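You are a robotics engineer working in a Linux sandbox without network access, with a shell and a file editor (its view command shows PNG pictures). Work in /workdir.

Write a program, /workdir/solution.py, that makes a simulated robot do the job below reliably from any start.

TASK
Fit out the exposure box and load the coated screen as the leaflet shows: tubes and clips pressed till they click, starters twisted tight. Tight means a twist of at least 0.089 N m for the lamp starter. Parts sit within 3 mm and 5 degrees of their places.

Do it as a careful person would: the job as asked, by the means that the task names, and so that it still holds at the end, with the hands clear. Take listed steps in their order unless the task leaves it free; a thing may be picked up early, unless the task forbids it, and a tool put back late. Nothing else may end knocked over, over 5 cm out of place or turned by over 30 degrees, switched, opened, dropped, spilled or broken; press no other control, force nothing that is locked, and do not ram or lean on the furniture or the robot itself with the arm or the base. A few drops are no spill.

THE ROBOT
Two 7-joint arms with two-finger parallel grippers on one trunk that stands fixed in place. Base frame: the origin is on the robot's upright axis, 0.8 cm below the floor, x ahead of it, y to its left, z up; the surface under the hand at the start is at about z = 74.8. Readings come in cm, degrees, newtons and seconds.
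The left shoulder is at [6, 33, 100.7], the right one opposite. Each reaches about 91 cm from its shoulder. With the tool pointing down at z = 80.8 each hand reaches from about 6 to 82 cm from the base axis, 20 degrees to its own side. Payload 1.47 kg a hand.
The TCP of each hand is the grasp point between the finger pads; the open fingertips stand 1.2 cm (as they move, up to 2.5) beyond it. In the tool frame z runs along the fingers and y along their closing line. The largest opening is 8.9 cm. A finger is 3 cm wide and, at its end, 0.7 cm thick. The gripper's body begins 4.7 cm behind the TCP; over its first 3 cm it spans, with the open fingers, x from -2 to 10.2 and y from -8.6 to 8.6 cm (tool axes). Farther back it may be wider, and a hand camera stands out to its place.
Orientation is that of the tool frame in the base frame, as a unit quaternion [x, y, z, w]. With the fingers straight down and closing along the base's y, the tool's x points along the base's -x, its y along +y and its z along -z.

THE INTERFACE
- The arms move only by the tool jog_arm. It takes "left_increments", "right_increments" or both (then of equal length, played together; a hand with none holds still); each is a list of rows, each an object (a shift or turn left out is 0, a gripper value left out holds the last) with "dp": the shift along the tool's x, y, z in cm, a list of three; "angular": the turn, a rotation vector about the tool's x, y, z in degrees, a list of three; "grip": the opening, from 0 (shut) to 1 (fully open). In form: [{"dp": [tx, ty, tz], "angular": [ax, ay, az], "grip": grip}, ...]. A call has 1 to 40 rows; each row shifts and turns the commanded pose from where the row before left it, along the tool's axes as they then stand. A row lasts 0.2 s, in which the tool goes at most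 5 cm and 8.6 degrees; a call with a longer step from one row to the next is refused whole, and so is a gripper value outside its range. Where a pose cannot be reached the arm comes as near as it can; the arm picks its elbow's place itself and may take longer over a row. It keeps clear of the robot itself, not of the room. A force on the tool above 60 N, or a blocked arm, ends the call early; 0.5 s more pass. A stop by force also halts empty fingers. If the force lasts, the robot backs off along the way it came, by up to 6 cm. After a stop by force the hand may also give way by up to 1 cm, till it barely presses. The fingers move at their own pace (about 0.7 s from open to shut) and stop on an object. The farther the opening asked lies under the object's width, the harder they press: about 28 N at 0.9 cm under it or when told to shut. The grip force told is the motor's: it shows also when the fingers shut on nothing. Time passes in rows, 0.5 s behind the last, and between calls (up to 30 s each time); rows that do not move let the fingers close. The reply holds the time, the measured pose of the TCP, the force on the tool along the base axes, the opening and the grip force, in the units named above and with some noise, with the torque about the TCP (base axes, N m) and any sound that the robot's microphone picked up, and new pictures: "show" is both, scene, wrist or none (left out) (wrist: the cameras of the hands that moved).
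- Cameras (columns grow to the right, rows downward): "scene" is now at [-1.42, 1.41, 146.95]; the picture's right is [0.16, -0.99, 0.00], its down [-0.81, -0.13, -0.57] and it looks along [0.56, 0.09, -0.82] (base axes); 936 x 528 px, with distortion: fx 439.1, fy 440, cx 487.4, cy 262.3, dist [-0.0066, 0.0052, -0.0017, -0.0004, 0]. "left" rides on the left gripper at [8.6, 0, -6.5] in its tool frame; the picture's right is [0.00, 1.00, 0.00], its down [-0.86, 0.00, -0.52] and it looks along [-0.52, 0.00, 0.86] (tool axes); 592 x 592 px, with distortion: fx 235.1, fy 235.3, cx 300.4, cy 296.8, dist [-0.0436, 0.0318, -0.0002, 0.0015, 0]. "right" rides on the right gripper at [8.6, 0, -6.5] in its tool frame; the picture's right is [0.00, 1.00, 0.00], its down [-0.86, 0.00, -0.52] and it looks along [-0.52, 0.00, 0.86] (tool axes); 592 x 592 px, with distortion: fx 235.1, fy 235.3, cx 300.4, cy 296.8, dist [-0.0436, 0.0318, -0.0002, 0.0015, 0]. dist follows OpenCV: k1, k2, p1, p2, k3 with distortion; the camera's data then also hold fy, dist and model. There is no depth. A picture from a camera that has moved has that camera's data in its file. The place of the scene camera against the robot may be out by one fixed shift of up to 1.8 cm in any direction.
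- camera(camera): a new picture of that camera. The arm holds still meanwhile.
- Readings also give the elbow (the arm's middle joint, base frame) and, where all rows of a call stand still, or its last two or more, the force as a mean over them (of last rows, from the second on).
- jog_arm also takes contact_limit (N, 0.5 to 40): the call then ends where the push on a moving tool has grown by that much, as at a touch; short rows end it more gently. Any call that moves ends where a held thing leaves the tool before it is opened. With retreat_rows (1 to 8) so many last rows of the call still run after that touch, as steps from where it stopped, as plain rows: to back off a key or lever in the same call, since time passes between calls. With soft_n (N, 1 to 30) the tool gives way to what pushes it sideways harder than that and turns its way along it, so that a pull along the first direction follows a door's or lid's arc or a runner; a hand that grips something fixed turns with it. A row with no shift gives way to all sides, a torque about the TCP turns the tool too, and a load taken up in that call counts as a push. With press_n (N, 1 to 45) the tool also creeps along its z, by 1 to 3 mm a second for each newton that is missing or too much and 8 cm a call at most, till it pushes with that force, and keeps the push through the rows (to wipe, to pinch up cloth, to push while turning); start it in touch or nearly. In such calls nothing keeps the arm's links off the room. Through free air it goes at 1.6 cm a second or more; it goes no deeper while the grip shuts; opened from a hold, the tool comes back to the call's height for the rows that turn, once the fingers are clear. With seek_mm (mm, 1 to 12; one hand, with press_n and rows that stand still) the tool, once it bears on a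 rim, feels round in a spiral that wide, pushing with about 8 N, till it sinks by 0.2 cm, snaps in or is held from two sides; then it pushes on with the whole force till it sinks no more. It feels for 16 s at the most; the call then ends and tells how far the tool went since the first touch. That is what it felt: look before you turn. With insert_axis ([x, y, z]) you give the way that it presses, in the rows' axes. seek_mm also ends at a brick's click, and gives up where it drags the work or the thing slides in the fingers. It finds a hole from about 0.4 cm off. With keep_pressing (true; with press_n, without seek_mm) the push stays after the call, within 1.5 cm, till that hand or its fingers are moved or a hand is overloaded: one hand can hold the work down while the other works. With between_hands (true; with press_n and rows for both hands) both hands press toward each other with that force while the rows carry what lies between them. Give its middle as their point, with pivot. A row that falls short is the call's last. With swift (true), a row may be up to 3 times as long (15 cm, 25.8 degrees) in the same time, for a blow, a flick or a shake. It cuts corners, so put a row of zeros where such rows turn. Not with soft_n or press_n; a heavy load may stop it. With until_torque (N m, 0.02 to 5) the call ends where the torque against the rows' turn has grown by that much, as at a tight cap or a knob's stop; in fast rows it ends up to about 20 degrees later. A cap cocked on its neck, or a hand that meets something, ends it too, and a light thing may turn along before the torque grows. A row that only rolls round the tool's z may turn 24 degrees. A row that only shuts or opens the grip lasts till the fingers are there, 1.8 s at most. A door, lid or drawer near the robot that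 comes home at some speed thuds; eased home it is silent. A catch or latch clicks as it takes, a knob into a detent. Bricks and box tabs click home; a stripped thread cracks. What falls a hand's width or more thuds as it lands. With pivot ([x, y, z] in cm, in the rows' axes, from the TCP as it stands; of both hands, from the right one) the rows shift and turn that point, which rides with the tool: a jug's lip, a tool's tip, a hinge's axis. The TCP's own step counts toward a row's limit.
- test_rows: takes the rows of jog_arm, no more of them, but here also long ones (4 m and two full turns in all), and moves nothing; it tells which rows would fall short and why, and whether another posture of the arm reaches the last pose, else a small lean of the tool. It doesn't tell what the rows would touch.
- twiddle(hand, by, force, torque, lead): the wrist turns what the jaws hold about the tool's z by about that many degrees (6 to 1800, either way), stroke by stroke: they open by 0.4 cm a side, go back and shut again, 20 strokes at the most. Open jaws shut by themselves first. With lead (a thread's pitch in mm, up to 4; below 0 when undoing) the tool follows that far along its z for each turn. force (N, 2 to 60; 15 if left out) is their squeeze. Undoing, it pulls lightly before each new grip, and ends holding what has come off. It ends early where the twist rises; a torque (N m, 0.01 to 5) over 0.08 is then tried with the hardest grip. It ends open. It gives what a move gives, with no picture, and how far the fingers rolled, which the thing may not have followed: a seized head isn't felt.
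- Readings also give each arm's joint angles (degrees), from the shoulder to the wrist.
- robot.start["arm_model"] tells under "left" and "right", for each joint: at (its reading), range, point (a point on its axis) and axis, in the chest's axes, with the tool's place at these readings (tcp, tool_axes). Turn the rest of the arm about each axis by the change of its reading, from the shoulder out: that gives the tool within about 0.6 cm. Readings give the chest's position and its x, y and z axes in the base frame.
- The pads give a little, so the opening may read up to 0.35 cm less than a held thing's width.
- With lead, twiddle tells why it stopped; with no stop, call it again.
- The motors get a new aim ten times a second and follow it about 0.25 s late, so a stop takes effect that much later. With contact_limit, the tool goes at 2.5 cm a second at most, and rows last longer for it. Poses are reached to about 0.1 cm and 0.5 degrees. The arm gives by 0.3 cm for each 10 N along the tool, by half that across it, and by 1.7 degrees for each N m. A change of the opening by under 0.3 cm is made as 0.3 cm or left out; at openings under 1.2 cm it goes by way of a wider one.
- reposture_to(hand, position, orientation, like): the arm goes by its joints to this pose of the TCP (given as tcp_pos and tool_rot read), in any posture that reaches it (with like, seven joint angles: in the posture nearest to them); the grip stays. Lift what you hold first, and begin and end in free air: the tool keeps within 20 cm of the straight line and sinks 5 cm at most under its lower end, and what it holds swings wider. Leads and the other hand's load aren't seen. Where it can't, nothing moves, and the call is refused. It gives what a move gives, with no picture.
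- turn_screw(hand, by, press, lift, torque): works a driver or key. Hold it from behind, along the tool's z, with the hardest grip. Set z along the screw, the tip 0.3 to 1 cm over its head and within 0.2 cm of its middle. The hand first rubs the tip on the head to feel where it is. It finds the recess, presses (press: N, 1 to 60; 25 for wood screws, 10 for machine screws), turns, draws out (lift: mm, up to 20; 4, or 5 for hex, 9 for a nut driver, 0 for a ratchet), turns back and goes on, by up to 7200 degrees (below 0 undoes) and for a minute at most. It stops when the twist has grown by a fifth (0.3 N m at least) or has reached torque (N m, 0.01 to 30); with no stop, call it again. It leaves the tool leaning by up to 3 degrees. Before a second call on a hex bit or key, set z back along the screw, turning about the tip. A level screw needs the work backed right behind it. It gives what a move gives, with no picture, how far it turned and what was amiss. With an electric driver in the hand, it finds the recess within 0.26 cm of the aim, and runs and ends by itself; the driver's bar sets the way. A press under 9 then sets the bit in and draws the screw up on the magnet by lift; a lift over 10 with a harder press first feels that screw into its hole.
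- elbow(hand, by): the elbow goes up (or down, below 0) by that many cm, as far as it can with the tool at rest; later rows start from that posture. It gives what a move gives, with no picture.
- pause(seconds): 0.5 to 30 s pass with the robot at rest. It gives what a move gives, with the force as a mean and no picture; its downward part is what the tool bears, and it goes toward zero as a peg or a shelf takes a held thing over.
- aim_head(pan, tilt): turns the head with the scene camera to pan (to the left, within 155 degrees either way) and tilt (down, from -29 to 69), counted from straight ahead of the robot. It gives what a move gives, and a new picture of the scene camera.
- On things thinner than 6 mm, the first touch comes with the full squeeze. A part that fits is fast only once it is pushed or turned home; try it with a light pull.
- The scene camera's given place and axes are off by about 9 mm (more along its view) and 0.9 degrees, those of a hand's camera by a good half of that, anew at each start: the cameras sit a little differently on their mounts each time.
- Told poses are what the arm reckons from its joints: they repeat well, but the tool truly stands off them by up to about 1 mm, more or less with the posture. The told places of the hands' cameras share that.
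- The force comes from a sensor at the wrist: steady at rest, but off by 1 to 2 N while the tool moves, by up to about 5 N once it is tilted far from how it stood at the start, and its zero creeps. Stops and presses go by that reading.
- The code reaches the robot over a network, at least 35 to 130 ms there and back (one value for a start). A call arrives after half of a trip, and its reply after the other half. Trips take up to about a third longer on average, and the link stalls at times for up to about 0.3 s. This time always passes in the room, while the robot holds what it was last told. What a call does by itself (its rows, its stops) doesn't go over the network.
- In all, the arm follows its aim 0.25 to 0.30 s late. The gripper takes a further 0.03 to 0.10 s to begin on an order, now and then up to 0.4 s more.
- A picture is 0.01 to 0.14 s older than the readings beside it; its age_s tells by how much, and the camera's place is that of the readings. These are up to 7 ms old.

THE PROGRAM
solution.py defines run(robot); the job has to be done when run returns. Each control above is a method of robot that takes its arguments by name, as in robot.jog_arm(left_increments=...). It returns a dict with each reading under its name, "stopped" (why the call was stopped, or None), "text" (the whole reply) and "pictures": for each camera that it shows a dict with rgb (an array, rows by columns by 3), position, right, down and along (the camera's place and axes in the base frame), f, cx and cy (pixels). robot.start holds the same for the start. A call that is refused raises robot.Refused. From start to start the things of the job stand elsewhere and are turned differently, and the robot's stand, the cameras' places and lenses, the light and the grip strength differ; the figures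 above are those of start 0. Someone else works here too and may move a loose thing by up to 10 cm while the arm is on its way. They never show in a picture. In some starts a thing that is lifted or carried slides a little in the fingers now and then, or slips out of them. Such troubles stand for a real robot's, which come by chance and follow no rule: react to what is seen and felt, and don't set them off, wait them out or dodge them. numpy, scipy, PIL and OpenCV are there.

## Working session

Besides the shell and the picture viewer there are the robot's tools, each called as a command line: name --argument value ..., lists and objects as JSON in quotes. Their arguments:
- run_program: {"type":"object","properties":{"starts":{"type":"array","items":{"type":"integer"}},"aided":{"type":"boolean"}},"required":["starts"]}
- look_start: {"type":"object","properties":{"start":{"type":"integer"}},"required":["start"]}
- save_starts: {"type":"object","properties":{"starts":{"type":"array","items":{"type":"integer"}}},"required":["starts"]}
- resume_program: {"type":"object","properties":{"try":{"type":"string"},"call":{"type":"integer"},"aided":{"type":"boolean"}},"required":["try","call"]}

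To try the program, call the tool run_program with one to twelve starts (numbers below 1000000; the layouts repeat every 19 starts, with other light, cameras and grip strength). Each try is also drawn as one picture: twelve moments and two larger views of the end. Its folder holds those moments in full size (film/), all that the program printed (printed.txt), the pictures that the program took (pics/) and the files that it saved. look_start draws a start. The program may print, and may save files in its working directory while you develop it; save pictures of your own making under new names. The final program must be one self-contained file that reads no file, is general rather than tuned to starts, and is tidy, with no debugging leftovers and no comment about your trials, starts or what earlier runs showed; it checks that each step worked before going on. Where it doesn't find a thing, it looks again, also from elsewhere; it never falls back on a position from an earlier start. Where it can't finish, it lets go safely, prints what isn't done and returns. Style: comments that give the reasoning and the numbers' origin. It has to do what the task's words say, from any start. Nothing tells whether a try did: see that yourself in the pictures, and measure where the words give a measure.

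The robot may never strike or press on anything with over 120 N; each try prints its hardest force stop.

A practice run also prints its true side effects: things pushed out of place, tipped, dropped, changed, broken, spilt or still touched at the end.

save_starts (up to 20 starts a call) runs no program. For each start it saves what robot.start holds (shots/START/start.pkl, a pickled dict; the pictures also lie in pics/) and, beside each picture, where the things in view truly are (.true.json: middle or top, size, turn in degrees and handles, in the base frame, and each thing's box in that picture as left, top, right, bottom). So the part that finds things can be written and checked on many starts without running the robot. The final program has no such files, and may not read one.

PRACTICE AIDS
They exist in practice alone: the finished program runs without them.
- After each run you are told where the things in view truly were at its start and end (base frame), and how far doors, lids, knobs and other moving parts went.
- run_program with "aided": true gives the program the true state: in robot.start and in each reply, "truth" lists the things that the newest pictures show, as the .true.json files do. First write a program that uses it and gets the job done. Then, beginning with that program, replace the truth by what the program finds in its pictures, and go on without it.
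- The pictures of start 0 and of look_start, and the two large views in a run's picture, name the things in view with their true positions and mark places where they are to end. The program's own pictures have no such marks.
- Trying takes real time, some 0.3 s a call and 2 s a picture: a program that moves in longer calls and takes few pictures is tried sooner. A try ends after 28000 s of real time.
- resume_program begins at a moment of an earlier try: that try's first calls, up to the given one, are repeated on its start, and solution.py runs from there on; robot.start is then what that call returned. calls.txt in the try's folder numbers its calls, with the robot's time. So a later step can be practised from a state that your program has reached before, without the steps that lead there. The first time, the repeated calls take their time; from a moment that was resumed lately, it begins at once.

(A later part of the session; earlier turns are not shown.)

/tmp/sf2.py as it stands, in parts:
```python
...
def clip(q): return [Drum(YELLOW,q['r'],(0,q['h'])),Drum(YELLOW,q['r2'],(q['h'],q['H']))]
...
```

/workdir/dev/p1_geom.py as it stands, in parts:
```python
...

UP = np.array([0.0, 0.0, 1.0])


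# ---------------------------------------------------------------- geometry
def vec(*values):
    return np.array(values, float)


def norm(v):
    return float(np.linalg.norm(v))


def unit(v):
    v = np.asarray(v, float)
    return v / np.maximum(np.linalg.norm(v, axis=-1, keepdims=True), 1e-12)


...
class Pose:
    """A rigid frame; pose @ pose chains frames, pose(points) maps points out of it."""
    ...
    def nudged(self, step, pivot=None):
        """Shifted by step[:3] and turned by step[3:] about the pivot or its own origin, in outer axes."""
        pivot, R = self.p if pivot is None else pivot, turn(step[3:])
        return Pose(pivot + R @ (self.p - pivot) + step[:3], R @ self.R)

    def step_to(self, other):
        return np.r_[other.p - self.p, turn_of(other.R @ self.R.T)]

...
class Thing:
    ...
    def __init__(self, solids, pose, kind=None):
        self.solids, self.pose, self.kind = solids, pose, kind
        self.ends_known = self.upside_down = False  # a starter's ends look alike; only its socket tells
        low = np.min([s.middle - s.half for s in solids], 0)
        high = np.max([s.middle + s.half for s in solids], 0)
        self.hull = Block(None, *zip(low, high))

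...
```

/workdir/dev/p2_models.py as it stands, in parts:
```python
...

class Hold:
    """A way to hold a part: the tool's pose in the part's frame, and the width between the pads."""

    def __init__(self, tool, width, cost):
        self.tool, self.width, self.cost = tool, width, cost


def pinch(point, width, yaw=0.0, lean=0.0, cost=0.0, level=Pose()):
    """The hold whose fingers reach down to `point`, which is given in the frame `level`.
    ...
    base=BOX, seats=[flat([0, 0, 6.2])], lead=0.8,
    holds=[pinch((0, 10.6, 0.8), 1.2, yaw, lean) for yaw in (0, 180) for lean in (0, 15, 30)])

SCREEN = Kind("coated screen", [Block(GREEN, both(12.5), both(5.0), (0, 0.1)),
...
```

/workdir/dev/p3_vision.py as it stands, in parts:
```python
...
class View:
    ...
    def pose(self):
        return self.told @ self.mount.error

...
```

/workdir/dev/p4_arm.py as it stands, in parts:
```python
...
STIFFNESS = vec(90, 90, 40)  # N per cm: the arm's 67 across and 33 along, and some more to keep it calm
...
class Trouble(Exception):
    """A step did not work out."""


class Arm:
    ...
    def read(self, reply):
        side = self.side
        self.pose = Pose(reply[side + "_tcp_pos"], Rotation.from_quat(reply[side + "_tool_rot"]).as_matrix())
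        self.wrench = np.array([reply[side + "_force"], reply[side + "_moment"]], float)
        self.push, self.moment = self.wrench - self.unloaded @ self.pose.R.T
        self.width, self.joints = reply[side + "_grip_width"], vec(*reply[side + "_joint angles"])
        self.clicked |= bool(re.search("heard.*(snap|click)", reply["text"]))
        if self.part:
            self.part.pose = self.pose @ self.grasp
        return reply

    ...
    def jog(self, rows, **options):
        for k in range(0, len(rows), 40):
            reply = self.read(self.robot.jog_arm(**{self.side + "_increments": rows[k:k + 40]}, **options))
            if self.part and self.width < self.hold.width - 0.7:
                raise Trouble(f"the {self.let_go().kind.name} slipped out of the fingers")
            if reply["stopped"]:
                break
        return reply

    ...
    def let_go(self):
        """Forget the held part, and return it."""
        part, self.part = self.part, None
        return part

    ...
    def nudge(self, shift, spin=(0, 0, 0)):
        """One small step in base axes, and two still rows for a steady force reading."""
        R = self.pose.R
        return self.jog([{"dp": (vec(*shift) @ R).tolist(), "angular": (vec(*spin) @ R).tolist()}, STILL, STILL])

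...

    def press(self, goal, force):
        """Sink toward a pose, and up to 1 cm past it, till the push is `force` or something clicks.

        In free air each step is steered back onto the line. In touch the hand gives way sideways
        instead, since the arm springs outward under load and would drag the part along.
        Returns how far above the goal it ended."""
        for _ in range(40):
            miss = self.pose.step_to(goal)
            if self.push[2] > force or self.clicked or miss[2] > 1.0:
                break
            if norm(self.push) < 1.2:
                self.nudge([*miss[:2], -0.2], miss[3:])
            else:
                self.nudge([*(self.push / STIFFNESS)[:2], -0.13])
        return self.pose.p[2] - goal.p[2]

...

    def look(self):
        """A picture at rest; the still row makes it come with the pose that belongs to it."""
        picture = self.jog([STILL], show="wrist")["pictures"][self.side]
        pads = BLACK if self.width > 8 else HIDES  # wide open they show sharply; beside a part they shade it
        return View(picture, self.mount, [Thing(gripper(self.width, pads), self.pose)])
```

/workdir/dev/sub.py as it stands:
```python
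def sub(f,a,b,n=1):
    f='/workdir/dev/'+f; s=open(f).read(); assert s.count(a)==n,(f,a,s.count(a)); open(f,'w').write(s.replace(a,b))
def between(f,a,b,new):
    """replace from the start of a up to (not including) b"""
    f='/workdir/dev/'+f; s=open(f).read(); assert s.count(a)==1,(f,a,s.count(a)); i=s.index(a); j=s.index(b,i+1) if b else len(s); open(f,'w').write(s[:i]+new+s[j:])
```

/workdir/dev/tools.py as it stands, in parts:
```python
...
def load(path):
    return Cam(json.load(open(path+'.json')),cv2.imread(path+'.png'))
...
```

```bash
cd /workdir && cat dev/dbg.py dev/lib.py dev/sub.py dev/pic.py dev/keep.sh dev/x1.py dev/dry.py; ls data runs | head -100
```

```text
# ======================= DEV logging wrapper =======================
import time as _time, pickle as _pickle, traceback as _tb
np.set_printoptions(linewidth=200, precision=2, suppress=True)
_S = dict(n=0, t=0.0, truth=[], depth=0, log=None, pic=0, job=None)
def L(*a):
    if _S['log'] is None: _S['log'] = open('log.txt', 'w')
    print('[%d %.0f p%d]' % (_S['n'], _S['t'], _S['pic']) + ' ' * (1 + _S['depth']), *a, file=_S['log'], flush=True)
class _Proxy:
    def __init__(s, r): s._r = r; s.start = r.start; s.Refused = r.Refused
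    def __getattr__(s, name):
        f = getattr(s._r, name)
        def g(**k):
            try: r = f(**k)
            except s._r.Refused as e:
                _S['n'] += 1; L('REFUSED', name, str(e)[:300]); raise
            _S['n'] += 1; _S['t'] = r.get('time_s', 0)
            if _S['t'] > 2600: raise RuntimeError('dev time cap')
            if r.get('truth'): _S['truth'] = r['truth']
            if r.get('pictures'): _S['pic'] += 1
            if r.get('stopped'): L('STOPPED', name, r['stopped'].split(':',1)[-1][:70])
            m = re.findall('heard[^\n]*', r['text'])
            if m: L(*m)
            t = [l for l in r['text'].split('\n') if l and not re.match('(left|right|time|chest|head|stopped|heard|picture)', l) or 'short' in l or 'first touch' in l]
            if t: L('TEXT', ' | '.join(t)[:300])
            if 'seek_mm' in k: L('seek:', [l for l in r['text'].split('\n') if not re.match('(left_|right_|time|chest|head|.* joints allow)', l)])
            return r
        return g
def _true(part):
    T = _S['truth']; T = T.get('things', []) if isinstance(T, dict) else T
    c = part.pose(part.hull.middle); C = [t for t in T if t['name'] == part.kind.name and 'centre' in t]
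    if not C: return ''
    t = min(C, key=lambda t: norm(vec(*t['centre']) - c))
    return 'err %s' % (c - t['centre']) + (' tilt %s' % t['tilt'] if t.get('tilt') else '')
def _d(x):
    if isinstance(x, Arm): return x.side
    if isinstance(x, Thing): return '%s@%s' % (x.kind.name if x.kind else '?', x.pose.p)
    if isinstance(x, Kind): return x.name
    if isinstance(x, Pose): return 'P%s' % x.p
    if isinstance(x, Option): return 'opt(%s c%.1f lean%.0f op%.1f %s)' % (x.arm.side, x.cost, angle_between((x.pose @ x.hold.tool).axis, -UP), x.opening, x.pose.p)
    if isinstance(x, (int, float, bool, np.floating, np.bool_)): return '%.2f' % x
    return ''
def _wrap(cls, name, after=None):
    f = getattr(cls, name)
    def g(s, *a, **k):
        L(name, *[_d(x) for x in a]); _S['depth'] += 1
        try:
            r = f(s, *a, **k)
            if after: L('=>', after(s, r, *a))
            return r
        except Trouble as e:
            if not getattr(e, 'told', 0): L('TROUBLE', e); e.told = 1
            raise
        finally: _S['depth'] -= 1
    setattr(cls, name, g)
for _n in 'survey look_again pick hand_over place set_down turn_over empty_hands feel_for_hole'.split():
    if hasattr(Job, _n): _wrap(Job, _n)
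for _n in 'seat_tube seat_clip seat_starter lay_in'.split():
    _wrap(Job, _n, lambda s, r, arm, tool, *a: '%s off %s F %s M %s ' % (r, arm.pose.p - tool.p, arm.push, arm.moment) + ' '.join(s.__dict__.pop('twists', [])))
_wrap(Job, 'calibrate', lambda s, r, arm, *a: '%s %s box %s %.1f %s' % (arm.mount.error.p, turn_of(arm.mount.error.R), s.bench.box.pose.p, s.bench.box.pose.yaw, _true(s.bench.box)))
_wrap(Job, 'close_on', lambda s, r, arm, *a: 'w %.2f F %s j %s' % (arm.width, arm.push, arm.joints.round()))
_wrap(Job, 'check_laid'); _wrap(Job, 'inspect'); _wrap(Job, 'wind_back'); _wrap(Job, 'lift_out', lambda s, r, *a: r)
_wrap(Arm, 'press', lambda s, r, *a: '%.2f F %s click %s' % (r, s.push, s.clicked))
_wrap(Arm, 'reposture')
_wrap(Bench, 'review', lambda s, r, *a: ' '.join(p.kind.name.split()[1][:3] + str(p.pose.p.round(1)) for p in s.loose))
_fit, _find = fit, Bench.find
def fit(thing, views, *a, **k):
    pose, share = _fit(thing, views, *a, **k)
    if not _S.get('quiet'): L('fit', thing.kind.name, len(views), 'step', thing.pose.step_to(pose), 'share %.2f' % share, _true(thing.at(pose)))
    if not _S.get('quiet'):
        _REC.append(dict(n=_S['n'], who=_tb.extract_stack()[-2].name, thing=_pl(thing), views=[(v.index, v.width, v.mount.error.p, v.mount.error.R, [_pl(t) for t in v.hand]) for v in views],
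            others=[_pl(t) for t in a[0] if t is not thing and t not in k.get('riders', ())], args=a[1:], riders=[_pl(t) for t in k.get('riders', ())], result=(pose.p, pose.R, share), truth=_S['truth']))
    return pose, share
_REC = []
_fih = fit_in_hand
def fit_in_hand(part, tool, view, others, suspect):
    _S['quiet'] = 1; pose = _fih(part, tool, view, others, suspect); _S['quiet'] = 0
    share = _fit(part.at(pose), [view], others, [1e-3] * 6, (2,))[1]; pin = tool @ Pose([0, 0, 1.5]); d = pin.inv() @ pose @ part.pose.inv() @ pin
    L('in hand', part.kind.name, 'step', d.p, turn_of(d.R).round(1), 'share %.2f' % share, 'was', _true(part), 'now', _true(part.at(pose)))
    _REC.append(dict(n=_S['n'], who='measure_grasp', thing=_pl(part), views=[(v.index, v.width, v.mount.error.p, v.mount.error.R, [_pl(t) for t in v.hand]) for v in [view]],
            others=[_pl(t) for t in others], riders=[], result=(pose.p, pose.R, share), truth=_S['truth']))
    return pose
def _pl(t): return (t.kind.name if t.kind else None, t.pose.p, t.pose.R)
_look = Arm.look
def _l(s):
    v = _look(s); v.index = _S['pic']; v.width = s.width; return v
Arm.look = _l
def _qfind(s, kind, *a, **k):
    _S['quiet'] = 1
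    try: r = _find(s, kind, *a, **k)
    finally: _S['quiet'] = 0
    L('find', kind.name, len(r), np.sort([t[1] for t in s.tried])[::-1][:7])
    return r
Bench.find = _qfind
_fit_all = Job.fit_all
def _save(job, name):
    robot = job.robot
    for o in (job, *job.arms): o.robot = None
    try: L('STATE', name)
    finally:
        for o in (job, *job.arms): o.robot = robot
def _fa(s, kind):
    L('=====', kind.name); return _fit_all(s, kind)
Job.fit_all = _fa
_run = run
def run(robot):
    t0 = _time.process_time()
    try: _run(_Proxy(robot))
    except Exception:
        L(_tb.format_exc()); print(_tb.format_exc()[-700:])
    _pickle.dump(_REC, open('fits.pkl', 'wb'))
    print('calls %d pics %d time %.0f cpu %.0f' % (_S['n'], _S['pic'], _S['t'], _time.process_time() - t0))
import os,glob,json,pickle
_d=os.path.dirname(os.path.abspath(__file__))
def source(upto=99): return ''.join(open(f).read() for f in sorted(glob.glob(_d+'/p[0-9]*_*.py')) if int(os.path.basename(f)[1])<=upto)
exec(compile(source(),'all_src','exec'))
from tools import grid
np.set_printoptions(linewidth=200,precision=2,suppress=True)
TC=Pose([8.6,0,-6.5],np.array([[0,1,0],[-0.8557,0,-0.5175],[-0.5175,0,0.8557]]).T)
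def loadview(path,mount=None,width=8.88):
    d=json.load(open(path+'.json')); d['rgb']=cv2.imread(path+'.png')[...,::-1]
    v=View(d,mount)
    if 'scene' not in path:
        v.tool=v.told@TC.inv(); v.hand=[Thing(gripper(width),v.tool)]
    return v
def draw(view,things,others=(),k=2,crop=None,flip=True):
    im=cv2.resize(view.rgb[...,::-1].astype(np.uint8),None,fx=k,fy=k,interpolation=cv2.INTER_CUBIC)
    for t in things:
        l,n,p=outline(t,view,[o for o in list(others)+list(things) if o is not t])
        for q in view.project(t.pose(l)): cv2.circle(im,(int(round((q[0]+0.5)*k-0.5)),int(round((q[1]+0.5)*k-0.5))),1,(0,0,255),-1)
    if crop:
        c=view.project(things[0].pose(things[0].hull.middle))*k; im=cv2.getRectSubPix(im,(crop,crop),(float(c[0]),float(c[1])))
    return np.ascontiguousarray(im[::-1,::-1]) if flip else im
def shapefit(make,par,free,pose,views,mount=None,psig=(1,1,1,1e-3,1e-3,3),reaches=(6,4,3,2,2,2),others=(),calfit=True):
    """dev: fit shape parameters too (make(par)->solids); edge points ride with their solid's scaled coordinates"""
    from scipy.optimize import least_squares
    par=dict(par)
    for reach in reaches:
        sol=make(par); th=Thing(sol,pose); F=[]
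        for v in views:
            l,n,p=outline(th,v,others)
            if not len(l): continue
            px=v.project(pose(l)); off,cl=find_edges(v,px,n,p,reach)
            D=np.array([np.abs(s.distance(l))+(0 if s.paint>PLAIN else 9)+_edgedist(s,l) for s in sol]); own=D.argmin(0)
            F.append((v,l,n,px+off[:,None]*n,cl,own))
        e0=mount.error if mount else None
        def un(x):
            q=dict(par); q.update({k:par[k]+x[12+i] for i,k in enumerate(free)})
            return q,pose.nudged(x[:6]*psig),(e0.nudged(x[6:12]*calfit) if mount else None)
        def res(x):
            q,ps,e=un(x); s2=make(q); out=[]
            for v,l,n,ed,cl,own in F:
                l2=l.copy()
                for j in np.unique(own):
                    a,b=sol[j],s2[j]; m=own==j; rel=(l[m]-a.middle); sc=np.tile(b.half/a.half,(m.sum(),1))
                    if getattr(a,'bore',0):
                        inner=np.hypot(rel[:,0],rel[:,1])<(a.bore+a.radius)/2; sc[inner,:2]=b.bore/a.bore
                    l2[m]=b.middle+rel*sc
                out.append(((v.project(ps(l2),v.told@e if e is not None and v.mount is mount else None)-ed)*n).sum(1)*cl)
            return np.concatenate(out+[x*0.3])
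        r=least_squares(res,np.zeros(12+len(free)),loss='cauchy',f_scale=0.2*reach,max_nfev=15)
        par,pose,e=un(r.x)
        if mount: mount.error=e
    print('n',len(r.fun),'med|res| %.2f'%np.median(np.abs(r.fun)),'pose',pose.p,'yaw %.2f'%pose.yaw,pose.axis, *(('cal',mount.error.p,turn_of(mount.error.R)) if mount else ()))
    print({k:round(float(par[k]),2) for k in free})
    return par,pose
def _edgedist(s,l):
    if isinstance(s,Block):
        q=np.sort(np.abs(np.abs(l-s.middle)-s.half),1); return q[:,1]
    return 0
def cal0(side):
    p,R,_=pickle.load(open(_d+'/../tmp/cal6.pkl','rb'))[0,side]; m=Mount(); m.error=Pose(p,R); return m
def ortho(v,pose,w,h,res=0.05):
    a=(np.arange(int(w/res))+0.5)*res-w/2; b=(np.arange(int(h/res))+0.5)*res-h/2
    Pn=pose(np.stack([*np.meshgrid(a,-b),np.zeros((len(b),len(a)))],-1)); m=v.project(Pn).astype(np.float32)
    return cv2.remap(v.rgb[...,::-1].astype(np.uint8),m,None,cv2.INTER_CUBIC)
def gridded(v,pose,w,h,res):
    im=ortho(v,pose,w,h,res)
    for x in range(-int(w/2),int(w/2)+1):
        for y in range(-int(h/2),int(h/2)+1):
            cv2.circle(im,(int((x+w/2)/res),int((h/2-y)/res)),2 if x%5==0 and y%5==0 else 0,(0,0,255),-1)
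    return im

def survey_views(s):
    LOG,T=pickle.load(open(_d+f'/../data/{s}/log.pkl','rb'))
    fs=sorted(g[:-4] for g in glob.glob(_d+f'/../data/{s}/*.png') if '000_' not in g)
    M={'left':Mount(),'right':Mount()}; V={'left':[],'right':[]}
    for f in fs[1:]:
        side=f.split('_')[-1]; V[side].append(loadview(f,M[side]))
    return loadview(fs[0]),V,T
KINDS={k.name:k for k in (BOX,)+ORDER}
def from_truth(t):
    k=KINDS[t['name']]; c=vec(*t['centre']); h=t['foot_top_z'][1]-t['foot_top_z'][0]
    if k is TUBE or (k is STARTER and h<3.3): return k.at(flat(c,t['yaw'])@lying())
    if k is STARTER: return k.at(flat(c))
    th=k.at(Pose()); return k.at(flat(c-th.hull.middle,t['yaw']))

class Rec:
    """fits recorded by dbg.py"""
    def __init__(s,run):
        s.dir=run if os.path.isdir(run) else _d+'/../data/'+run
        s.fits=pickle.load(open(s.dir+'/fits.pkl','rb'))
        s.pics=sorted((g[:-4] for g in glob.glob(s.dir+'/pics/*.png') if '/000_' not in g),key=lambda g:int(os.path.basename(g).split('_')[0]))
    def thing(s,t):
        K=dict(KINDS,leaflet=LEAFLET); return K[t[0]].at(Pose(t[1],t[2])) if t[0] else None
    def view(s,v):
        i,w,p,R,hand=v; m=Mount(); m.error=Pose(p,R); view=loadview(s.pics[i-1],m,w); view.tool=Pose(*hand[0][1:])
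        view.hand=[Thing(gripper(w),view.tool)]+[s.thing(t) for t in hand[1:]]; view.path=s.pics[i-1]; return view
    def get(s,f):
        return s.thing(f['thing']),[s.view(v) for v in f['views']],[t for t in map(s.thing,f['others']) if t],[s.thing(t) for t in f['riders']]
def terr(f,thing):
    T=f['truth']; c=thing.pose(thing.hull.middle); C=[t for t in T if t['name']==thing.kind.name]
    return min((c-t['centre'] for t in C),key=norm) if C else np.full(3,np.nan)
def show(view,things,others=(),k=2,reach=2,box=None):
    im=cv2.resize(view.rgb[...,::-1].astype(np.uint8),None,fx=k,fy=k,interpolation=cv2.INTER_CUBIC)
    for t in things:
        l,n,p=outline(t,view,list(others)+list(things))
        if not len(l): continue
        px=view.project(t.pose(l)); off,cl=find_edges(view,px,n,p,reach)
        for q,nn,o,c in zip(px,n,off,cl):
            cv2.circle(im,tuple(((q+.5)*k).astype(int)),1,(0,255,0) if c>.5 and abs(o)<1 else (0,0,255),-1)
    return im if box is None else im[int(box[1]*k):int(box[3]*k),int(box[0]*k):int(box[2]*k)]
def tile(ims,cols,out='/workdir/tmp/a.png'):
    ims=list(ims)
    while len(ims)%cols: ims.append(ims[0]*0)
    cv2.imwrite(out,np.vstack([np.hstack(ims[i:i+cols]) for i in range(0,len(ims),cols)]))
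def sub(f,a,b,n=1):
    f='/workdir/dev/'+f; s=open(f).read(); assert s.count(a)==n,(f,a,s.count(a)); open(f,'w').write(s.replace(a,b))
def between(f,a,b,new):
    """replace from the start of a up to (not including) b"""
    f='/workdir/dev/'+f; s=open(f).read(); assert s.count(a)==1,(f,a,s.count(a)); i=s.index(a); j=s.index(b,i+1) if b else len(s); open(f,'w').write(s[:i]+new+s[j:])
"""pic.py run box k cols n1 n2 ... : pictures by p-number, with the last fit made on each drawn in"""
import sys; sys.path.insert(0,'/workdir/dev')
from lib import *
box=list(map(int,sys.argv[1].split(','))); k=float(sys.argv[2]); cols=int(sys.argv[3]); ims=[]
for a in sys.argv[4:]:
    if '_' in a: R=Rec(a); continue
    n=int(a); F=[f for f in R.fits if f['views'] and f['views'][-1][0]==n and f['who']!='review']
    G=[f for f in F if f['who']!='follow_box'] or F
    if G:
        f=max(G,key=lambda f:f['result'][2]); t,V,O,Ri=R.get(f); im=show(V[-1],[t.at(Pose(*f['result'][:2]))],O+Ri,k,box=box)
    else: im=show(loadview(R.pics[n-1]),[],k=k,box=box)
    im=np.ascontiguousarray(im); cv2.putText(im,a,(3,14),0,0.5,(0,255,255),1); ims.append(im)
tile(ims,cols)
#!/bin/bash
# keep.sh 024 -> copies runs/024_start* (pics, fits, log) to data/
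cd /workdir; for d in runs/$1_start*; do n=data/$(basename $d); mkdir -p $n; cp -r $d/pics $d/fits.pkl $d/log.txt $n/ 2>/dev/null; done; df -h /workdir | tail -1

np.set_printoptions(linewidth=200, precision=2, suppress=True)
def run(robot):
    a = Arm(robot, 'left'); t0 = a.pose
    def rep(tag, r): print(tag, 'z %.2f w %.2f g %.1f' % (a.pose.p[2]-t0.p[2], a.width, r['left_grip_force']), 'Fz %.1f' % a.push[2], 'Mx %.2f' % (a.moment @ t0.R[:, 0]), r['stopped'] or '')
    def trial(name, touch, shut, shake):
        print(name); base = a.pose
        a.tare(); a.grip(1.7)
        for _ in range(14):
            if a.push[2] > touch: break
            r = a.nudge(-0.07 * UP)
        rep(' shut', a.grip(shut)); low = a.pose
        for h in (1.2, 3):
            a.go(low.moved(h * UP), shift=0.5); rep('  up', a.jog([STILL] * 3))
        a.jog([STILL] * 40); a.jog([STILL] * 40); rep('  wait', a.jog([STILL] * 40))
        for d in shake:
            if a.width > 1.45: break
            v = (d * UP @ a.pose.R)
            a.jog([{'dp': (k * v).tolist()} for k in (1, 1, -1, 1, -1, 1)] + [STILL], swift=d > 4.9); a.go(low.moved(3 * UP), shift=1); rep('  shake %.1f' % d, a.jog([STILL] * 3))
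        a.go(low.moved(0.1 * UP), shift=0.5); a.grip(2.8); a.go(base); a.settle(base)
    trial('tips on the sheet, soft grip', 3, 1.05, (2, 4))
    trial('tips on the sheet', 3, 0, (2, 4, 4, 7))
    t1 = t0.nudged(np.r_[0, 0, 0.75, 30 * t0.R[:, 1]], t0([0, 0, 2.49])); a.go(t1.moved(UP), turning=3); a.go(t1, shift=0.3); a.settle(t1)
    trial('leant 30', 3, 0, (2, 4))
"""planner dry run on the true layouts: no vision, no physics"""
import sys,time; sys.path.insert(0,'/workdir/dev')
from lib import *
class Rb: pass
def truth(s):
    T={}
    for c in ('scene','left','right'):
        for t in json.load(open(f'/workdir/shots/{s}/pics/000_{c}.true.json'))['things']: T[t['name'],tuple(t['centre'])]=t
    return list(T.values())
for s in map(int,sys.argv[1:]):
    r=Rb(); r.start=pickle.load(open(f'/workdir/shots/{s}/start.pkl','rb')); J=Job(r); B=J.bench; P=J.planner; t0=time.time()
    T=truth(s); B.box=from_truth(T[0]); B.loose=[from_truth(t) for t in T[1:]]
    for p in B.loose:
        if p.kind is not TUBE and p.kind is not STARTER: p.pose.p[2]=max(p.pose.p[2],B.level)
    yw=[heading(p.pose.axis) for p in B.loose if p.kind is TUBE][0]+90
    F=flat(B.box.pose.p,yw); ext=F.local(B.box.pose(B.box.cloud))[:,0].max()
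    B.fixtures.append(LEAFLET.at(F@flat([ext+8,0,0])@LEAFLET.rests[0])); B.note_spots()
    for a in J.arms: a.pose=J.rest_pose(a)
    out=[]; vp=[len(P.viewpoints(a,B.box.pose([0,0,4]),34)) for a in J.arms]
    def go(a,goal):
        try:
            ps=P.route(a,goal); a.pose=goal; return ps[0].p[2]-B.level
        except Trouble: a.pose=goal; out.append('NOROUTE'); return 0
    for kind in ORDER:
        out.append('|'+kind.name.split()[1][:2])
        for n in range(9):
            if all(x in B.fitted for x in kind.seats): break
            try: m=P.next_move(kind)
            except Trouble as e:
                out.append('FAIL')
                for x in kind.seats:
                    if x not in B.fitted: B.fitted[x]=kind.at(B.base(kind).pose@x)
                break
            a=m.take.arm; tool=m.take.pose@m.take.hold.tool; a.width=m.take.opening
            go(a,J.aside(a,B.over(tool,9))); a.pose=tool.moved(3*UP); B.loose.remove(m.part)
            a=m.put.arm; a.part=m.part; a.grasp=m.put.hold.tool.inv(); a.width=m.put.hold.width
            t2=m.put.pose@m.put.hold.tool; pose=t2.moved((kind.lead+3)*UP)
            h=go(a,pose.moved(UP*max(B.level+9.2-pose(a.grasp(m.part.cloud))[:,2].min(),0))); a.part=None; m.part.pose=m.put.pose
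            if m.seat: B.fitted[m.seat]=m.part
            else: B.loose.append(m.part)
            l1,l2=angle_between(tool.axis,-UP),angle_between(t2.axis,-UP)
            out.append('%s%s%s%s:%.0f'%(m.take.arm.side[0].upper(),'x' if a is not m.take.arm else '','' if m.seat else '>','%.0f/%.0f'%(l1,l2) if l1+l2>1 else '',m.cost))
    out=' '.join(out).split('|'); out=[o for o in out if o[:2]=='st' or re.search('FAIL|NOROUTE|>',o)]
    print(s,vp,*out,'%.0fs'%(time.time()-t0),flush=True)
data:
024_start0
024_start20
024_start22
024_start25
025_start20
025_start23
025_start25
025_start27
025_start28
025_start29
025_start31
025_start33
026_start38
026_start39
026_start40
026_start41
026_start42
026_start43
026_start44
026_start45
20
23
29
30
31
32
33
34
35
36

runs:
002_start0
003_start0
004_start0
005_start0
005_start2
005_start7
006_start0
006_start2
006_start7
007_start0
008_start0
009_start0
010_start0
011_start0
012_start0
013_start0
014_start0
015_start0
016_start0
017_start0
018_start19
018_start20
018_start21
018_start22
018_start23
018_start24
018_start25
018_start26
018_start27
018_start28
019_start20
019_start23
019_start29
019_start30
019_start31
019_start32
019_start33
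019_start34
019_start35
019_start36
020_start0
021_start0
022_start0
023_start0
024_start0
024_start20
024_start22
024_start25
025_start20
025_start23
025_start25
025_start27
025_start28
025_start29
025_start31
025_start33
026_start38
026_start39
026_start40
026_start41
026_start42
026_start43
026_start44
026_start45
027_start44
028_start44
```

```bash
cd /workdir && cat runs/027_start44/printed.txt | head -50; echo; cat runs/028_start44/printed.txt | head -40; python3 - <<'E'
import json
d=json.load(open('/workdir/shots/0/pics/000_scene.true.json'))
print([k for k in d]); 
for t in d['things'][:1]+[t for t in d['things'] if 'pane' in t['name']][:2]: print(t)
E
```

```text
as now
 shut z -0.01 w 1.20 g 27.9 F [ 2.   -0.07 -0.01] M [ 0.03 -0.24  0.08]
  up z 0.28 w 1.20 g 28.2 F [-0.27 -0.02  6.6 ] M [ 0.27 -0.12  0.01]
  up z 1.41 w 1.29 g 27.8 F [ 0.62 -0.15  9.9 ] M [ 0.86 -0.21  0.03]
  up z 2.49 w 1.40 g 27.8 F [ 0.68 -0.67  8.8 ] M [ 0.72 -0.26  0.02]
  up z 4.04 w 1.51 g 27.9 F [ 0.72 -0.13  8.  ] M [ 0.56 -0.48  0.14]
  wait z 4.06 w 1.51 g 27.8 F [-0.01 -0.28  8.5 ] M [ 0.59  0.32 -0.1 ]
tips on the sheet
 touch z -0.32 w 1.68 g 0.0 F [-0.05 -0.6  -2.49] M [-0.09 -0.02  0.  ]
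 shut z -0.32 w 1.20 g 28.1 F [ 1.16 -0.51 -3.5 ] M [-0.07 -0.77 -0.13]
  up z -0.13 w 1.20 g 28.4 F [0.33 0.33 5.99] M [ 0.2   0.12 -0.11]
  up z 0.75 w 1.20 g 27.7 F [-0.01  0.15  9.27] M [ 0.85 -0.02  0.02]
  up z 2.54 w 1.29 g 28.6 F [ 0.21 -0.46 10.03] M [ 1.01 -0.01 -0.  ]
  up z 3.70 w 1.29 g 27.6 F [-0.27 -0.2  10.21] M [1.   0.03 0.01]
  wait z 3.70 w 1.29 g 28.2 F [-0.18 -0.31 10.31] M [0.99 0.02 0.01]
by its ends, tips on the sheet
 touch z -0.60 w 5.29 g 0.4 F [-0.1   0.11 -1.6 ] M [0. 0. 0.]
 shut z -0.54 w 5.01 g 27.9 F [ 1.74 -0.66 -4.51] M [ 0.23 -0.09  0.15]
  up z -0.34 w 5.01 g 27.6 F [ 1.56 -1.25  4.7 ] M [ 0.01 -0.15  0.21]
  up z 0.58 w 5.01 g 27.5 F [ 1.   -0.29  7.49] M [0.04 0.46 0.05]
  up z 2.17 w 5.01 g 28.0 F [ 1.08 -0.39  8.6 ] M [0.09 0.71 0.01]
  up z 3.55 w 5.01 g 28.0 F [ 0.94 -0.18  6.9 ] M [0.2  0.45 0.03]
  wait z 3.60 w 5.01 g 28.0 F [ 0.38 -0.43  6.51] M [-0.18  0.4  -0.13]

tips on the sheet, soft grip
 shut z -0.32 w 1.20 g 16.9 Fz 3.9 Mx 0.10 
  up z 0.42 w 1.20 g 17.0 Fz -8.1 Mx 0.58 
  up z 2.95 w 1.51 g 17.0 Fz -7.1 Mx 0.30 
  wait z 2.93 w 1.48 g 16.2 Fz -7.2 Mx 0.40 
tips on the sheet
 shut z -0.31 w 1.20 g 27.8 Fz 4.4 Mx 0.01 
  up z 0.41 w 1.20 g 27.9 Fz -7.6 Mx 0.66 
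  up z 3.08 w 0.00 g 20.6 Fz -0.0 Mx 0.07 
  wait z 3.09 w 0.00 g 20.3 Fz 0.2 Mx 0.06 
  shake 2.0 z 2.65 w 0.00 g 20.8 Fz 0.7 Mx 0.05 
  shake 4.0 z 2.65 w 0.00 g 20.3 Fz 0.2 Mx 0.05 
  shake 4.0 z 2.69 w 0.00 g 20.5 Fz 0.3 Mx 0.05 
  shake 7.0 z 2.72 w 0.00 g 20.3 Fz 0.7 Mx 0.03 
leant 30
 shut z 0.11 w 1.20 g 26.9 Fz 4.0 Mx 0.03 
  up z 0.94 w 1.20 g 26.9 Fz -8.6 Mx 0.70 
  up z 3.34 w 1.40 g 27.8 Fz -10.3 Mx 1.08 
  wait z 3.35 w 1.43 g 28.1 Fz -10.3 Mx 1.06 
  shake 2.0 z 3.04 w 1.37 g 20.1 Fz -6.8 Mx 0.30 
  shake 4.0 z 3.22 w 1.29 g 28.3 Fz -6.5 Mx 0.23 
['time_s', 'things']
{'name': 'exposure box', 'centre': [46.5, 22.0, 78.7], 'size': [35.0, 28.0, 7.8], 'yaw': -6.0, 'tilt': 0, 'foot_top_z': [74.8, 82.6], 'box': [304, 159, 513, 353]}
{'name': 'acrylic pane', 'centre': [35.3, 63.0, 77.0], 'size': [33.6, 24.0, 3.1], 'yaw': -90.0, 'tilt': 0, 'foot_top_z': [75.4, 78.5], 'box': [74, 214, 306, 345]}
{'name': 'pane clip', 'centre': [42.7, -15.7, 76.4], 'size': [3.2, 3.2, 1.9], 'yaw': 90.0, 'tilt': 0, 'foot_top_z': [75.4, 77.3], 'box': [608, 289, 626, 306]}
```

```bash
cd /workdir && for d in data/02[456]_start*; do echo -n "$d: "; grep -A40 "===== acrylic" $d/log.txt | grep -m2 "in hand acrylic" | sed 's/.*step//; s/share.*//' | tr '\n' ' '; echo; done; grep -A45 "===== acrylic" data/026_start39/log.txt | cut -c1-200
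```

```text
data/024_start0: 
data/024_start20: 
data/024_start22: 
data/024_start25: 
data/025_start20:  [ 0.06 -0.02 -0.22] [-1.7 -0.   0.2]   [-0.01 -0.    0.01] [-2.5 -0.2 -0. ]  
data/025_start23:  [-0.   -0.01  0.01] [0.6 0.  0. ]   [-0. -0.  0.] [0.  0.1 0. ]  
data/025_start25:  [ 0. -0.  0.] [ 0.2 -0.1  0. ]   [ 0.01  0.01 -0.01] [-0.   0.1 -0. ]  
data/025_start27:  [ 0.   -0.01 -0.01] [-0.4  0.1  0.1]   [ 0.04 -0.03 -0.2 ] [-0.7 -0.2  0.1]  
data/025_start28:  [ 0.   -0.01  0.  ] [-0.8 -0.1  0.1]   [-0.01 -0.   -0.  ] [-0.3  0.  -0. ]  
data/025_start29:  [ 0.   -0.01 -0.  ] [-0.  -0.2  0.1]   [ 0.   -0.01 -0.  ] [-0.3  0.   0.1]  
data/025_start31: 
data/025_start33:  [ 0.   -0.    0.01] [ 0.9 -0.1 -0. ]   [ 0.01  0.01 -0.  ] [ 0.5  0.2 -0.1]  
data/026_start38:  [-0.05 -0.02 -0.17] [-1.4 -0.   0. ]   [-0.    0.01  0.01] [-2.  -0.1 -0. ]  
data/026_start39:  [-0.01 -0.02 -0.02] [0.  0.1 0. ]   [ 0.   -0.01 -0.  ] [-0.  0.  0.]  
data/026_start40:  [ 0.01 -0.01  0.01] [-0.  -0.2 -0. ]   [0.01 0.   0.  ] [-0.   0.1 -0.1]  
data/026_start41:  [-0.01  0.01  0.  ] [ 0.5  0.  -0. ]   [ 0. -0.  0.] [ 0.1  0.1 -0. ]  
data/026_start42:  [-0.   -0.01  0.  ] [ 0.9 -0.   0. ]   [-0.  0.  0.] [0.1 0.  0. ]  
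data/026_start43:  [ 0.01 -0.    0.01] [ 0.4  0.  -0. ]   [ 0.01 -0.01  0.  ] [ 0.4 -0.2 -0.1]  
data/026_start44:  [0.02 0.   0.17] [ 9.2 -0.4  0. ]   [ 0.06 -0.01  0.27] [9.7 0.  0.1]  
data/026_start45:  [-0.01  0.01  0.01] [-0.3 -0.   0. ]   [0.01 0.   0.01] [-0.3  0.1 -0.1]  
[490 784 p54]  ===== acrylic pane
[490 784 p54]  pick acrylic pane@[43.5  61.51 73.81] opt(left c0.2 lean0 op2.8 [43.5  61.51 73.81])
[494 797 p55]   fit acrylic pane 1 step [-0.05 -0.12  0.01  0.16  0.73 -0.31] share 0.59 err [-0.03 -0.02 -0.03]
[497 802 p56]   fit acrylic pane 1 step [-0.    0.03  0.01 -0.1  -0.06  0.14] share 0.78 err [-0.03  0.02 -0.02]
[497 802 p56]   fit acrylic pane 2 step [-0.01 -0.05 -0.01  0.1   0.12 -0.1 ] share 0.69 err [-0.04 -0.04 -0.04]
[505 809 p56]   close_on left acrylic pane@[43.44 61.37 73.82] 
[506 810 p56]    => w 1.20 F [-0.7  0.4 -0.1] j [-21.  33. -10. 106.   8.  42.  53.]
[508 813 p57]   in hand acrylic pane step [-0.01 -0.02 -0.02] [0.  0.1 0. ] share 0.85 was err [ 0.05 -0.1  -0.07] now err [ 0.03 -0.09 -0.05]
[508 813 p57]  place opt(left c1.3 lean0 op2.8 [48.64 20.8  79.47]) P[0.  0.  6.2]
[510 820 p58]   in hand acrylic pane step [ 0.   -0.01 -0.  ] [-0.  0.  0.] share 0.83 was err [ 0.02  0.17 -0.03] tilt 1 now err [ 0.03  0.16 -0.04] tilt 1
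[510 820 p58]   fit exposure box 1 step [ 0.04 -0.02 -0.   -0.   -0.   -0.1 ] share 0.79 err [-0.02  0.08 -0.03]
[512 822 p59]   in hand acrylic pane step [-0.   -0.01 -0.01] [-0.   0.1  0. ] share 0.82 was err [-0.01  0.16  0.01] tilt 1 now err [0.   0.16 0.01] tilt 1
[512 822 p59]   fit exposure box 2 step [ 0.   -0.   -0.01  0.   -0.   -0.01] share 0.74 err [-0.02  0.08 -0.04]
[516 826 p59]   lay_in left P[38.04 20.91 82.76]
[516 826 p59]    press P[38.04 20.91 82.76] 3.00
[524 836 p59]     => 0.10 F [-0.2   0.04  3.1 ] click False
[524 836 p59]    => True off [ 0.06 -0.02  0.1 ] F [-0.2   0.04  3.1 ] M [-0.3  -0.31 -0.02] 
[526 839 p59]   check_laid left acrylic pane@[48.68 20.78 79.46] P[-0.  -0.   6.2]
[529 842 p61]    fit exposure box 2 step [ 0.01 -0.01 -0.03  0.    0.   -0.02] share 0.62 err [-0.01  0.07 -0.07]
[529 842 p61]    fit acrylic pane 2 step [ 0.01 -0.17  0.28 -0.8  -0.17 -0.05] share 0.87 err [-0.    0.02 -0.05] tilt 1
[529 842 p61]    TROUBLE the acrylic pane is not in its place
[529 842 p61]  empty_hands
[529 842 p61]  look_again acrylic pane
[535 856 p64]   review  
[535 856 p64]    fit exposure box 3 step [-0.02 -0.02 -0.   -0.    0.    0.04] share 0.66 err [-0.03  0.05 -0.07]
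[535 856 p64]    fit steel weight 2 step [ 0.01 -0.02  0.01  0.7  -0.14  0.01] share 0.73 err [-0.01 -0.05  0.07]
[535 856 p64]    fit steel weight 2 step [-0.   -0.    0.01  0.   -0.    0.  ] share 0.74 err [-0.01 -0.05  0.08]
[535 856 p64]    fit acrylic pane 3 step [-0.04 -0.03  0.01  0.01  0.17  0.  ] share 0.80 err [-0.04 -0.01 -0.04] tilt 1
[535 856 p64]    => scr[75.6 64.3 73.8] pad[ 71.1 -18.8  73.8] cli[40.9  0.  73.8] cli[ 59.  -19.7  73.8] cli[ 59.9 -29.5  73.6] cli[ 48.4 -25.9  73.9] wei[67.8 -0.  73.8] wei[ 55.5 -11.   74. ] pan[4
[535 856 p64]  pick acrylic pane@[48.66 20.57 79.71] opt(right c0.2 lean1 op2.8 [48.66 20.57 79.71])
[538 870 p65]   fit acrylic pane 1 step [ 0.03 -0.1  -0.   -0.   -0.43  0.22] share 0.79 err [-0.02 -0.11 -0.04] tilt 1
[541 873 p66]   fit acrylic pane 1 step [-0.    0.13  0.   -0.17 -0.04 -0.16] share 0.90 err [-0.03  0.02 -0.03] tilt 1
[541 873 p66]   fit acrylic pane 2 step [-0.    0.    0.   -0.06  0.12 -0.07] share 0.84 err [-0.02  0.03 -0.03] tilt 1
[549 881 p66]   close_on right acrylic pane@[48.68 20.6  79.72] 
[550 882 p66]    => w 1.20 F [-0.51 -0.4   0.59] j [ 41.  42.  25.  84. -20.  59. -18.]
[551 884 p66]   STOPPED jog_arm  the held thing left the tool; the commanded pose is now the measured 
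[551 884 p66]   TROUBLE the acrylic pane slipped out of the fingers
[551 884 p66]  empty_hands
[551 884 p66]  look_again acrylic pane
[558 909 p69]   review  
[558 909 p69]    fit exposure box 3 step [-0.03 -0.02  0.    0.    0.    0.06] share 0.44 err [-0.04  0.05 -0.07]
[558 909 p69]    fit exposure box 3 step [-0.03 -0.02 -0.    0.    0.   -1.4 ] share 0.44 err [-0.04  0.05 -0.07]
[558 909 p69]    fit exposure box 3 step [-0.94 -0.22 -0.   -0.    0.   -1.3 ] share 0.06 err [-12.96   3.85  -0.07]
[558 909 p69]    fit exposure box 3 step [-0.53 -0.01 -0.   -0.    0.   -1.01] share 0.02 err [-11.54  -3.94  -0.07]
[558 909 p69]    fit exposure box 3 step [ 0.67 -0.13  0.   -0.    0.   -2.25] share 0.05 err [ 3.65  6.94 -0.07]
[558 909 p69]    fit steel weight 2 step [ 0.01  0.02 -0.03  0.28 -0.15  0.01] share 0.72 err [-0.01 -0.05  0.05]
```

```bash
cd /workdir && ls runs/026_start38 runs/026_start38/pics | head -20; sed -n 500,503p runs/026_start38/calls.txt | cut -c1-300; cat runs/026_start38/pics/$(ls runs/026_start38/pics | grep json | sed -n 60p) | head -c 700
```

```text
runs/026_start38:
calls.txt
film
film.png
fits.pkl
log.txt
pics
printed.txt
solution.py

runs/026_start38/pics:
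000_left.json
000_left.png
000_right.json
000_right.png
000_scene.json
000_scene.png
004_scene.json
004_scene.png
007_left.json
500 787.0 s jog_arm
501 787.8 s jog_arm
502 789.0 s jog_arm
503 790.5 s jog_arm
{"position": [63.25, -24.53, 92.63], "right": [0.0038, -1.0, -0.0011], "down": [-0.859, -0.0039, 0.512], "along": [-0.512, -0.001, -0.859], "f": 235.1, "cx": 300.4, "cy": 296.8, "fy": 235.3, "dist": [-0.0436, 0.0318, -0.0002, 0.0015, 0], "model": "radial", "age_s": 0.022}
```

```bash
cd /workdir && cp -r dev tmp/dev_ctx5 && cat > /tmp/e1.py <<'E'
import sys; sys.path.insert(0,'/workdir/dev')
from sub import *
# ---- arm
sub('p4_arm.py','''    """A step did not work out."""
''','''    """A step did not work out; `place` tells where to look, if not where work was last done."""

    def __init__(self, what, place=None):
        super().__init__(what)
        self.place = place
''')
sub('p4_arm.py','''        self.width, self.joints = reply[side + "_grip_width"], vec(*reply[side + "_joint angles"])
''','''        self.width, self.squeeze = reply[side + "_grip_width"], reply[side + "_grip_force"]
        self.joints = vec(*reply[side + "_joint angles"])
''')
sub('p4_arm.py','''                raise Trouble(f"the {self.let_go().kind.name} slipped out of the fingers")
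''','''                part = self.let_go()
                raise Trouble(f"the {part.kind.name} slipped out of the fingers", part.pose.p)
''')
between('p4_arm.py','''    def press(self, goal, force):''','''    def look(self):''','''    def bear(self, rise, sinking=0.0):
        """One step up or down in touch, giving way to any force from the side.

        Under load the arm springs outward by 0.42 of what it gives upward, and would drag the part
        along. That is made up for, but for so much of the step as the part is `sinking` by."""
        outward = unit((self.pose.p - self.shoulder) * LEVEL)
        self.nudge(self.push * LEVEL / STIFFNESS + 0.42 * (rise + sinking) * outward + rise * UP)

    def press(self, goal, force):
        """Sink toward a pose, and up to 1 cm past it, till the push is `force` or something clicks.

        In free air each step is steered back onto the line. Returns how far above the goal it ended."""
        sank = 0.0
        for _ in range(40):
            miss = self.pose.step_to(goal)
            if self.push[2] > force or self.clicked or miss[2] > 1.0:
                break
            if norm(self.push) < 1.2:
                self.nudge([*miss[:2], -0.2], miss[3:])
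            else:
                self.bear(-0.13, sank)
                sank = np.clip(self.pose.step_to(goal)[2] - miss[2], 0, 0.2)
        return self.pose.p[2] - goal.p[2]

    def relax(self):
        """Take the push off, or the hand would jump when the fingers open."""
        for _ in range(5):
            if self.push[2] < 4 and norm(self.push[:2]) < 2:
                break
            self.bear((self.push[2] - 2.5) / STIFFNESS[2])

''')
sub('p1_geom.py','''UP = np.array([0.0, 0.0, 1.0])
''','''UP = np.array([0.0, 0.0, 1.0])
LEVEL = 1 - UP  # times a vector: its level part
''')
sub('p1_geom.py','''  # a starter's ends look alike; only its socket tells
''','''  # a starter's ends look alike; only its socket tells
        self.weight = self.tip = 0.0  # N, and the degrees by which it is carried tipped up
''')
sub('p2_models.py','''    holds=[pinch((0, 10.6, 0.8), 1.2, yaw, lean) for yaw in (0, 180) for lean in (0, 15, 30)])
''','''    holds=[pinch((0, 10.6, 0.7), 1.2, yaw, lean) for yaw in (0, 180) for lean in (0, 15, 30)])
# A heavy pane is carried tipped up. Hinged a little above its far edge, that edge draws back from the box's wall.
HINGE = vec(0, -12.0, 1.3)
STEEPEST = 50
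''')
sub('p2_models.py','''class Hold:''','''def tipped(degrees):
    return Pose().nudged(vec(0, 0, 0, degrees, 0, 0), HINGE)


class Hold:''')
E
python3 /tmp/e1.py; grep -n "\[1, 1, 0\]" dev/p[1-6]*.py; grep -h -A3 "lay_in" data/02[56]_start*/log.txt | grep "=> [TF]" | sed 's/.*=> //' | head -0; for k in "acrylic" "coated" "pressure" "steel"; do echo $k; for d in data/026_start*; do awk "/===== $k/{f=1;next} /=====/{f=0} f" $d/log.txt | grep "=> [TF].* off" | head -3| sed 's/.*=> //'; done; done
```

```text
dev/p6_job.py:128:        poses = [pose.moved(7 * k * unit(pose.R[:, 1] * [1, 1, 0])) for k in SIDES]
dev/p6_job.py:336:            tool = tool.moved(off * unit(tool.R[:, 0] * [1, 1, 0]))
dev/p6_job.py:354:            arm.nudge(0.13 * UP + arm.push * [1, 1, 0] / STIFFNESS)
acrylic
True off [-0.  0.  0.] F [0.57 0.05 3.  ] M [ 0.16  0.46 -0.07] 
True off [ 0.06 -0.02  0.1 ] F [-0.2   0.04  3.1 ] M [-0.3  -0.31 -0.02] 
True off [ 0.01 -0.06  0.02] F [-0.5  0.5  4.8] M [-0.01 -0.09  0.05] 
True off [ 0.   -0.03 -0.04] F [0.2  0.91 3.3 ] M [-0.43 -0.17 -0.16] 
True off [ 0.02 -0.02  0.03] F [0.1  0.41 5.9 ] M [-0.15 -0.04  0.34] 
True off [ 0.01 -0.03  0.06] F [-4.2  2.3  3.7] M [-0.15 -0.37  0.21] 
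True off [0.   0.01 0.04] F [-0.22 -0.19  4.7 ] M [ 0.06  0.02 -0.07] 
coated
True off [ 0.06 -0.04  0.01] F [-1.81 -0.29  6.7 ] M [-0.24 -0.04 -0.15] 
True off [-0.01 -0.02  0.1 ] F [-0.61  0.01  5.  ] M [-0.17 -0.24  0.  ] 
False off [-0.   -0.    0.92] F [-0.   -0.01  3.5 ] M [ 0.14  0.07 -0.05] 
True off [ 0.03 -0.02  0.3 ] F [-0.31  0.5   4.5 ] M [ 0.29 -0.08 -0.01] 
True off [-0.01 -0.02  0.08] F [-0.49 -0.11  6.3 ] M [ 0.28 -0.24 -0.08] 
True off [ 0.01 -0.02  0.04] F [-0.79  0.89  4.31] M [-0.1  -0.17  0.18] 
True off [-0.04 -0.   -0.06] F [-0.08 -0.12  3.5 ] M [0.55 0.16 0.04] 
pressure
True off [ 0.11  0.01 -0.  ] F [0.6  1.18 3.6 ] M [-0.02 -0.1   0.06] 
True off [0.02 0.05 0.05] F [0.3 0.4 4.2] M [ 0.    0.27 -0.14] 
True off [-0.08 -0.03  0.06] F [-0.5  -0.79  4.9 ] M [-0.14  0.3   0.13] 
True off [ 0.   -0.01 -0.07] F [0.09 0.59 3.1 ] M [ 0.22  0.3  -0.08] 
True off [-0.04  0.04  0.01] F [-0.4  -0.51  3.81] M [0.08 0.09 0.  ] 
True off [0.06 0.02 0.02] F [ 0.61 -0.1   4.  ] M [ 0.02  0.09 -0.01] 
steel
True off [-0.01  0.04  0.16] F [ 0.21 -0.01  3.3 ] M [ 0.08  0.   -0.  ] 
True off [ 0.04 -0.01  0.16] F [ 0.17 -0.28  4.4 ] M [ 0.06  0.   -0.01] 
True off [ 0.03 -0.04  0.03] F [-0.61  0.39  3.7 ] M [-0.06 -0.01 -0.01] 
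True off [-0.01  0.02  0.13] F [-0.49  0.31  3.3 ] M [-0.06  0.01 -0.01] 
True off [ 0.01 -0.01 -0.07] F [ 0.17 -1.9   6.1 ] M [-0.06 -0.01  0.01] 
True off [ 0.03 -0.07 -0.  ] F [-0.16 -0.6   3.8 ] M [ 0.07 -0.03  0.01] 
True off [-0.03 -0.03  0.08] F [0.01 0.68 3.5 ] M [ 0.13 -0.02  0.02] 
True off [-0.   -0.04 -0.03] F [-1.34  0.77  6.9 ] M [ 0.12 -0.05  0.01] 
True off [0.02 0.01 0.14] F [-1.11 -0.74  6.8 ] M [-0.   -0.06  0.02] 
True off [-0.08  0.03 -0.1 ] F [ 0.39 -0.59  5.8 ] M [ 0.01 -0.08 -0.02] 
True off [ 0.01 -0.01 -0.31] F [-0.51 -0.51  3.6 ] M [0.08 0.05 0.01] 
True off [-0.03 -0.03 -0.12] F [-0.7 -0.5  4.3] M [ 0.05 -0.03  0.01] 
True off [-0.04  0.01 -0.02] F [-0.01 -0.9   6.7 ] M [0.1  0.05 0.01] 
True off [ 0.06 -0.01  0.06] F [-0.21  0.39  3.8 ] M [ 0.03 -0.1   0.02] 
True off [-0.04  0.02  0.14] F [0.51 0.9  3.3 ] M [-0.1   0.08  0.  ] 
True off [-0.02  0.02  0.04] F [-0.04  0.1   3.99] M [0.08 0.03 0.01] 
```

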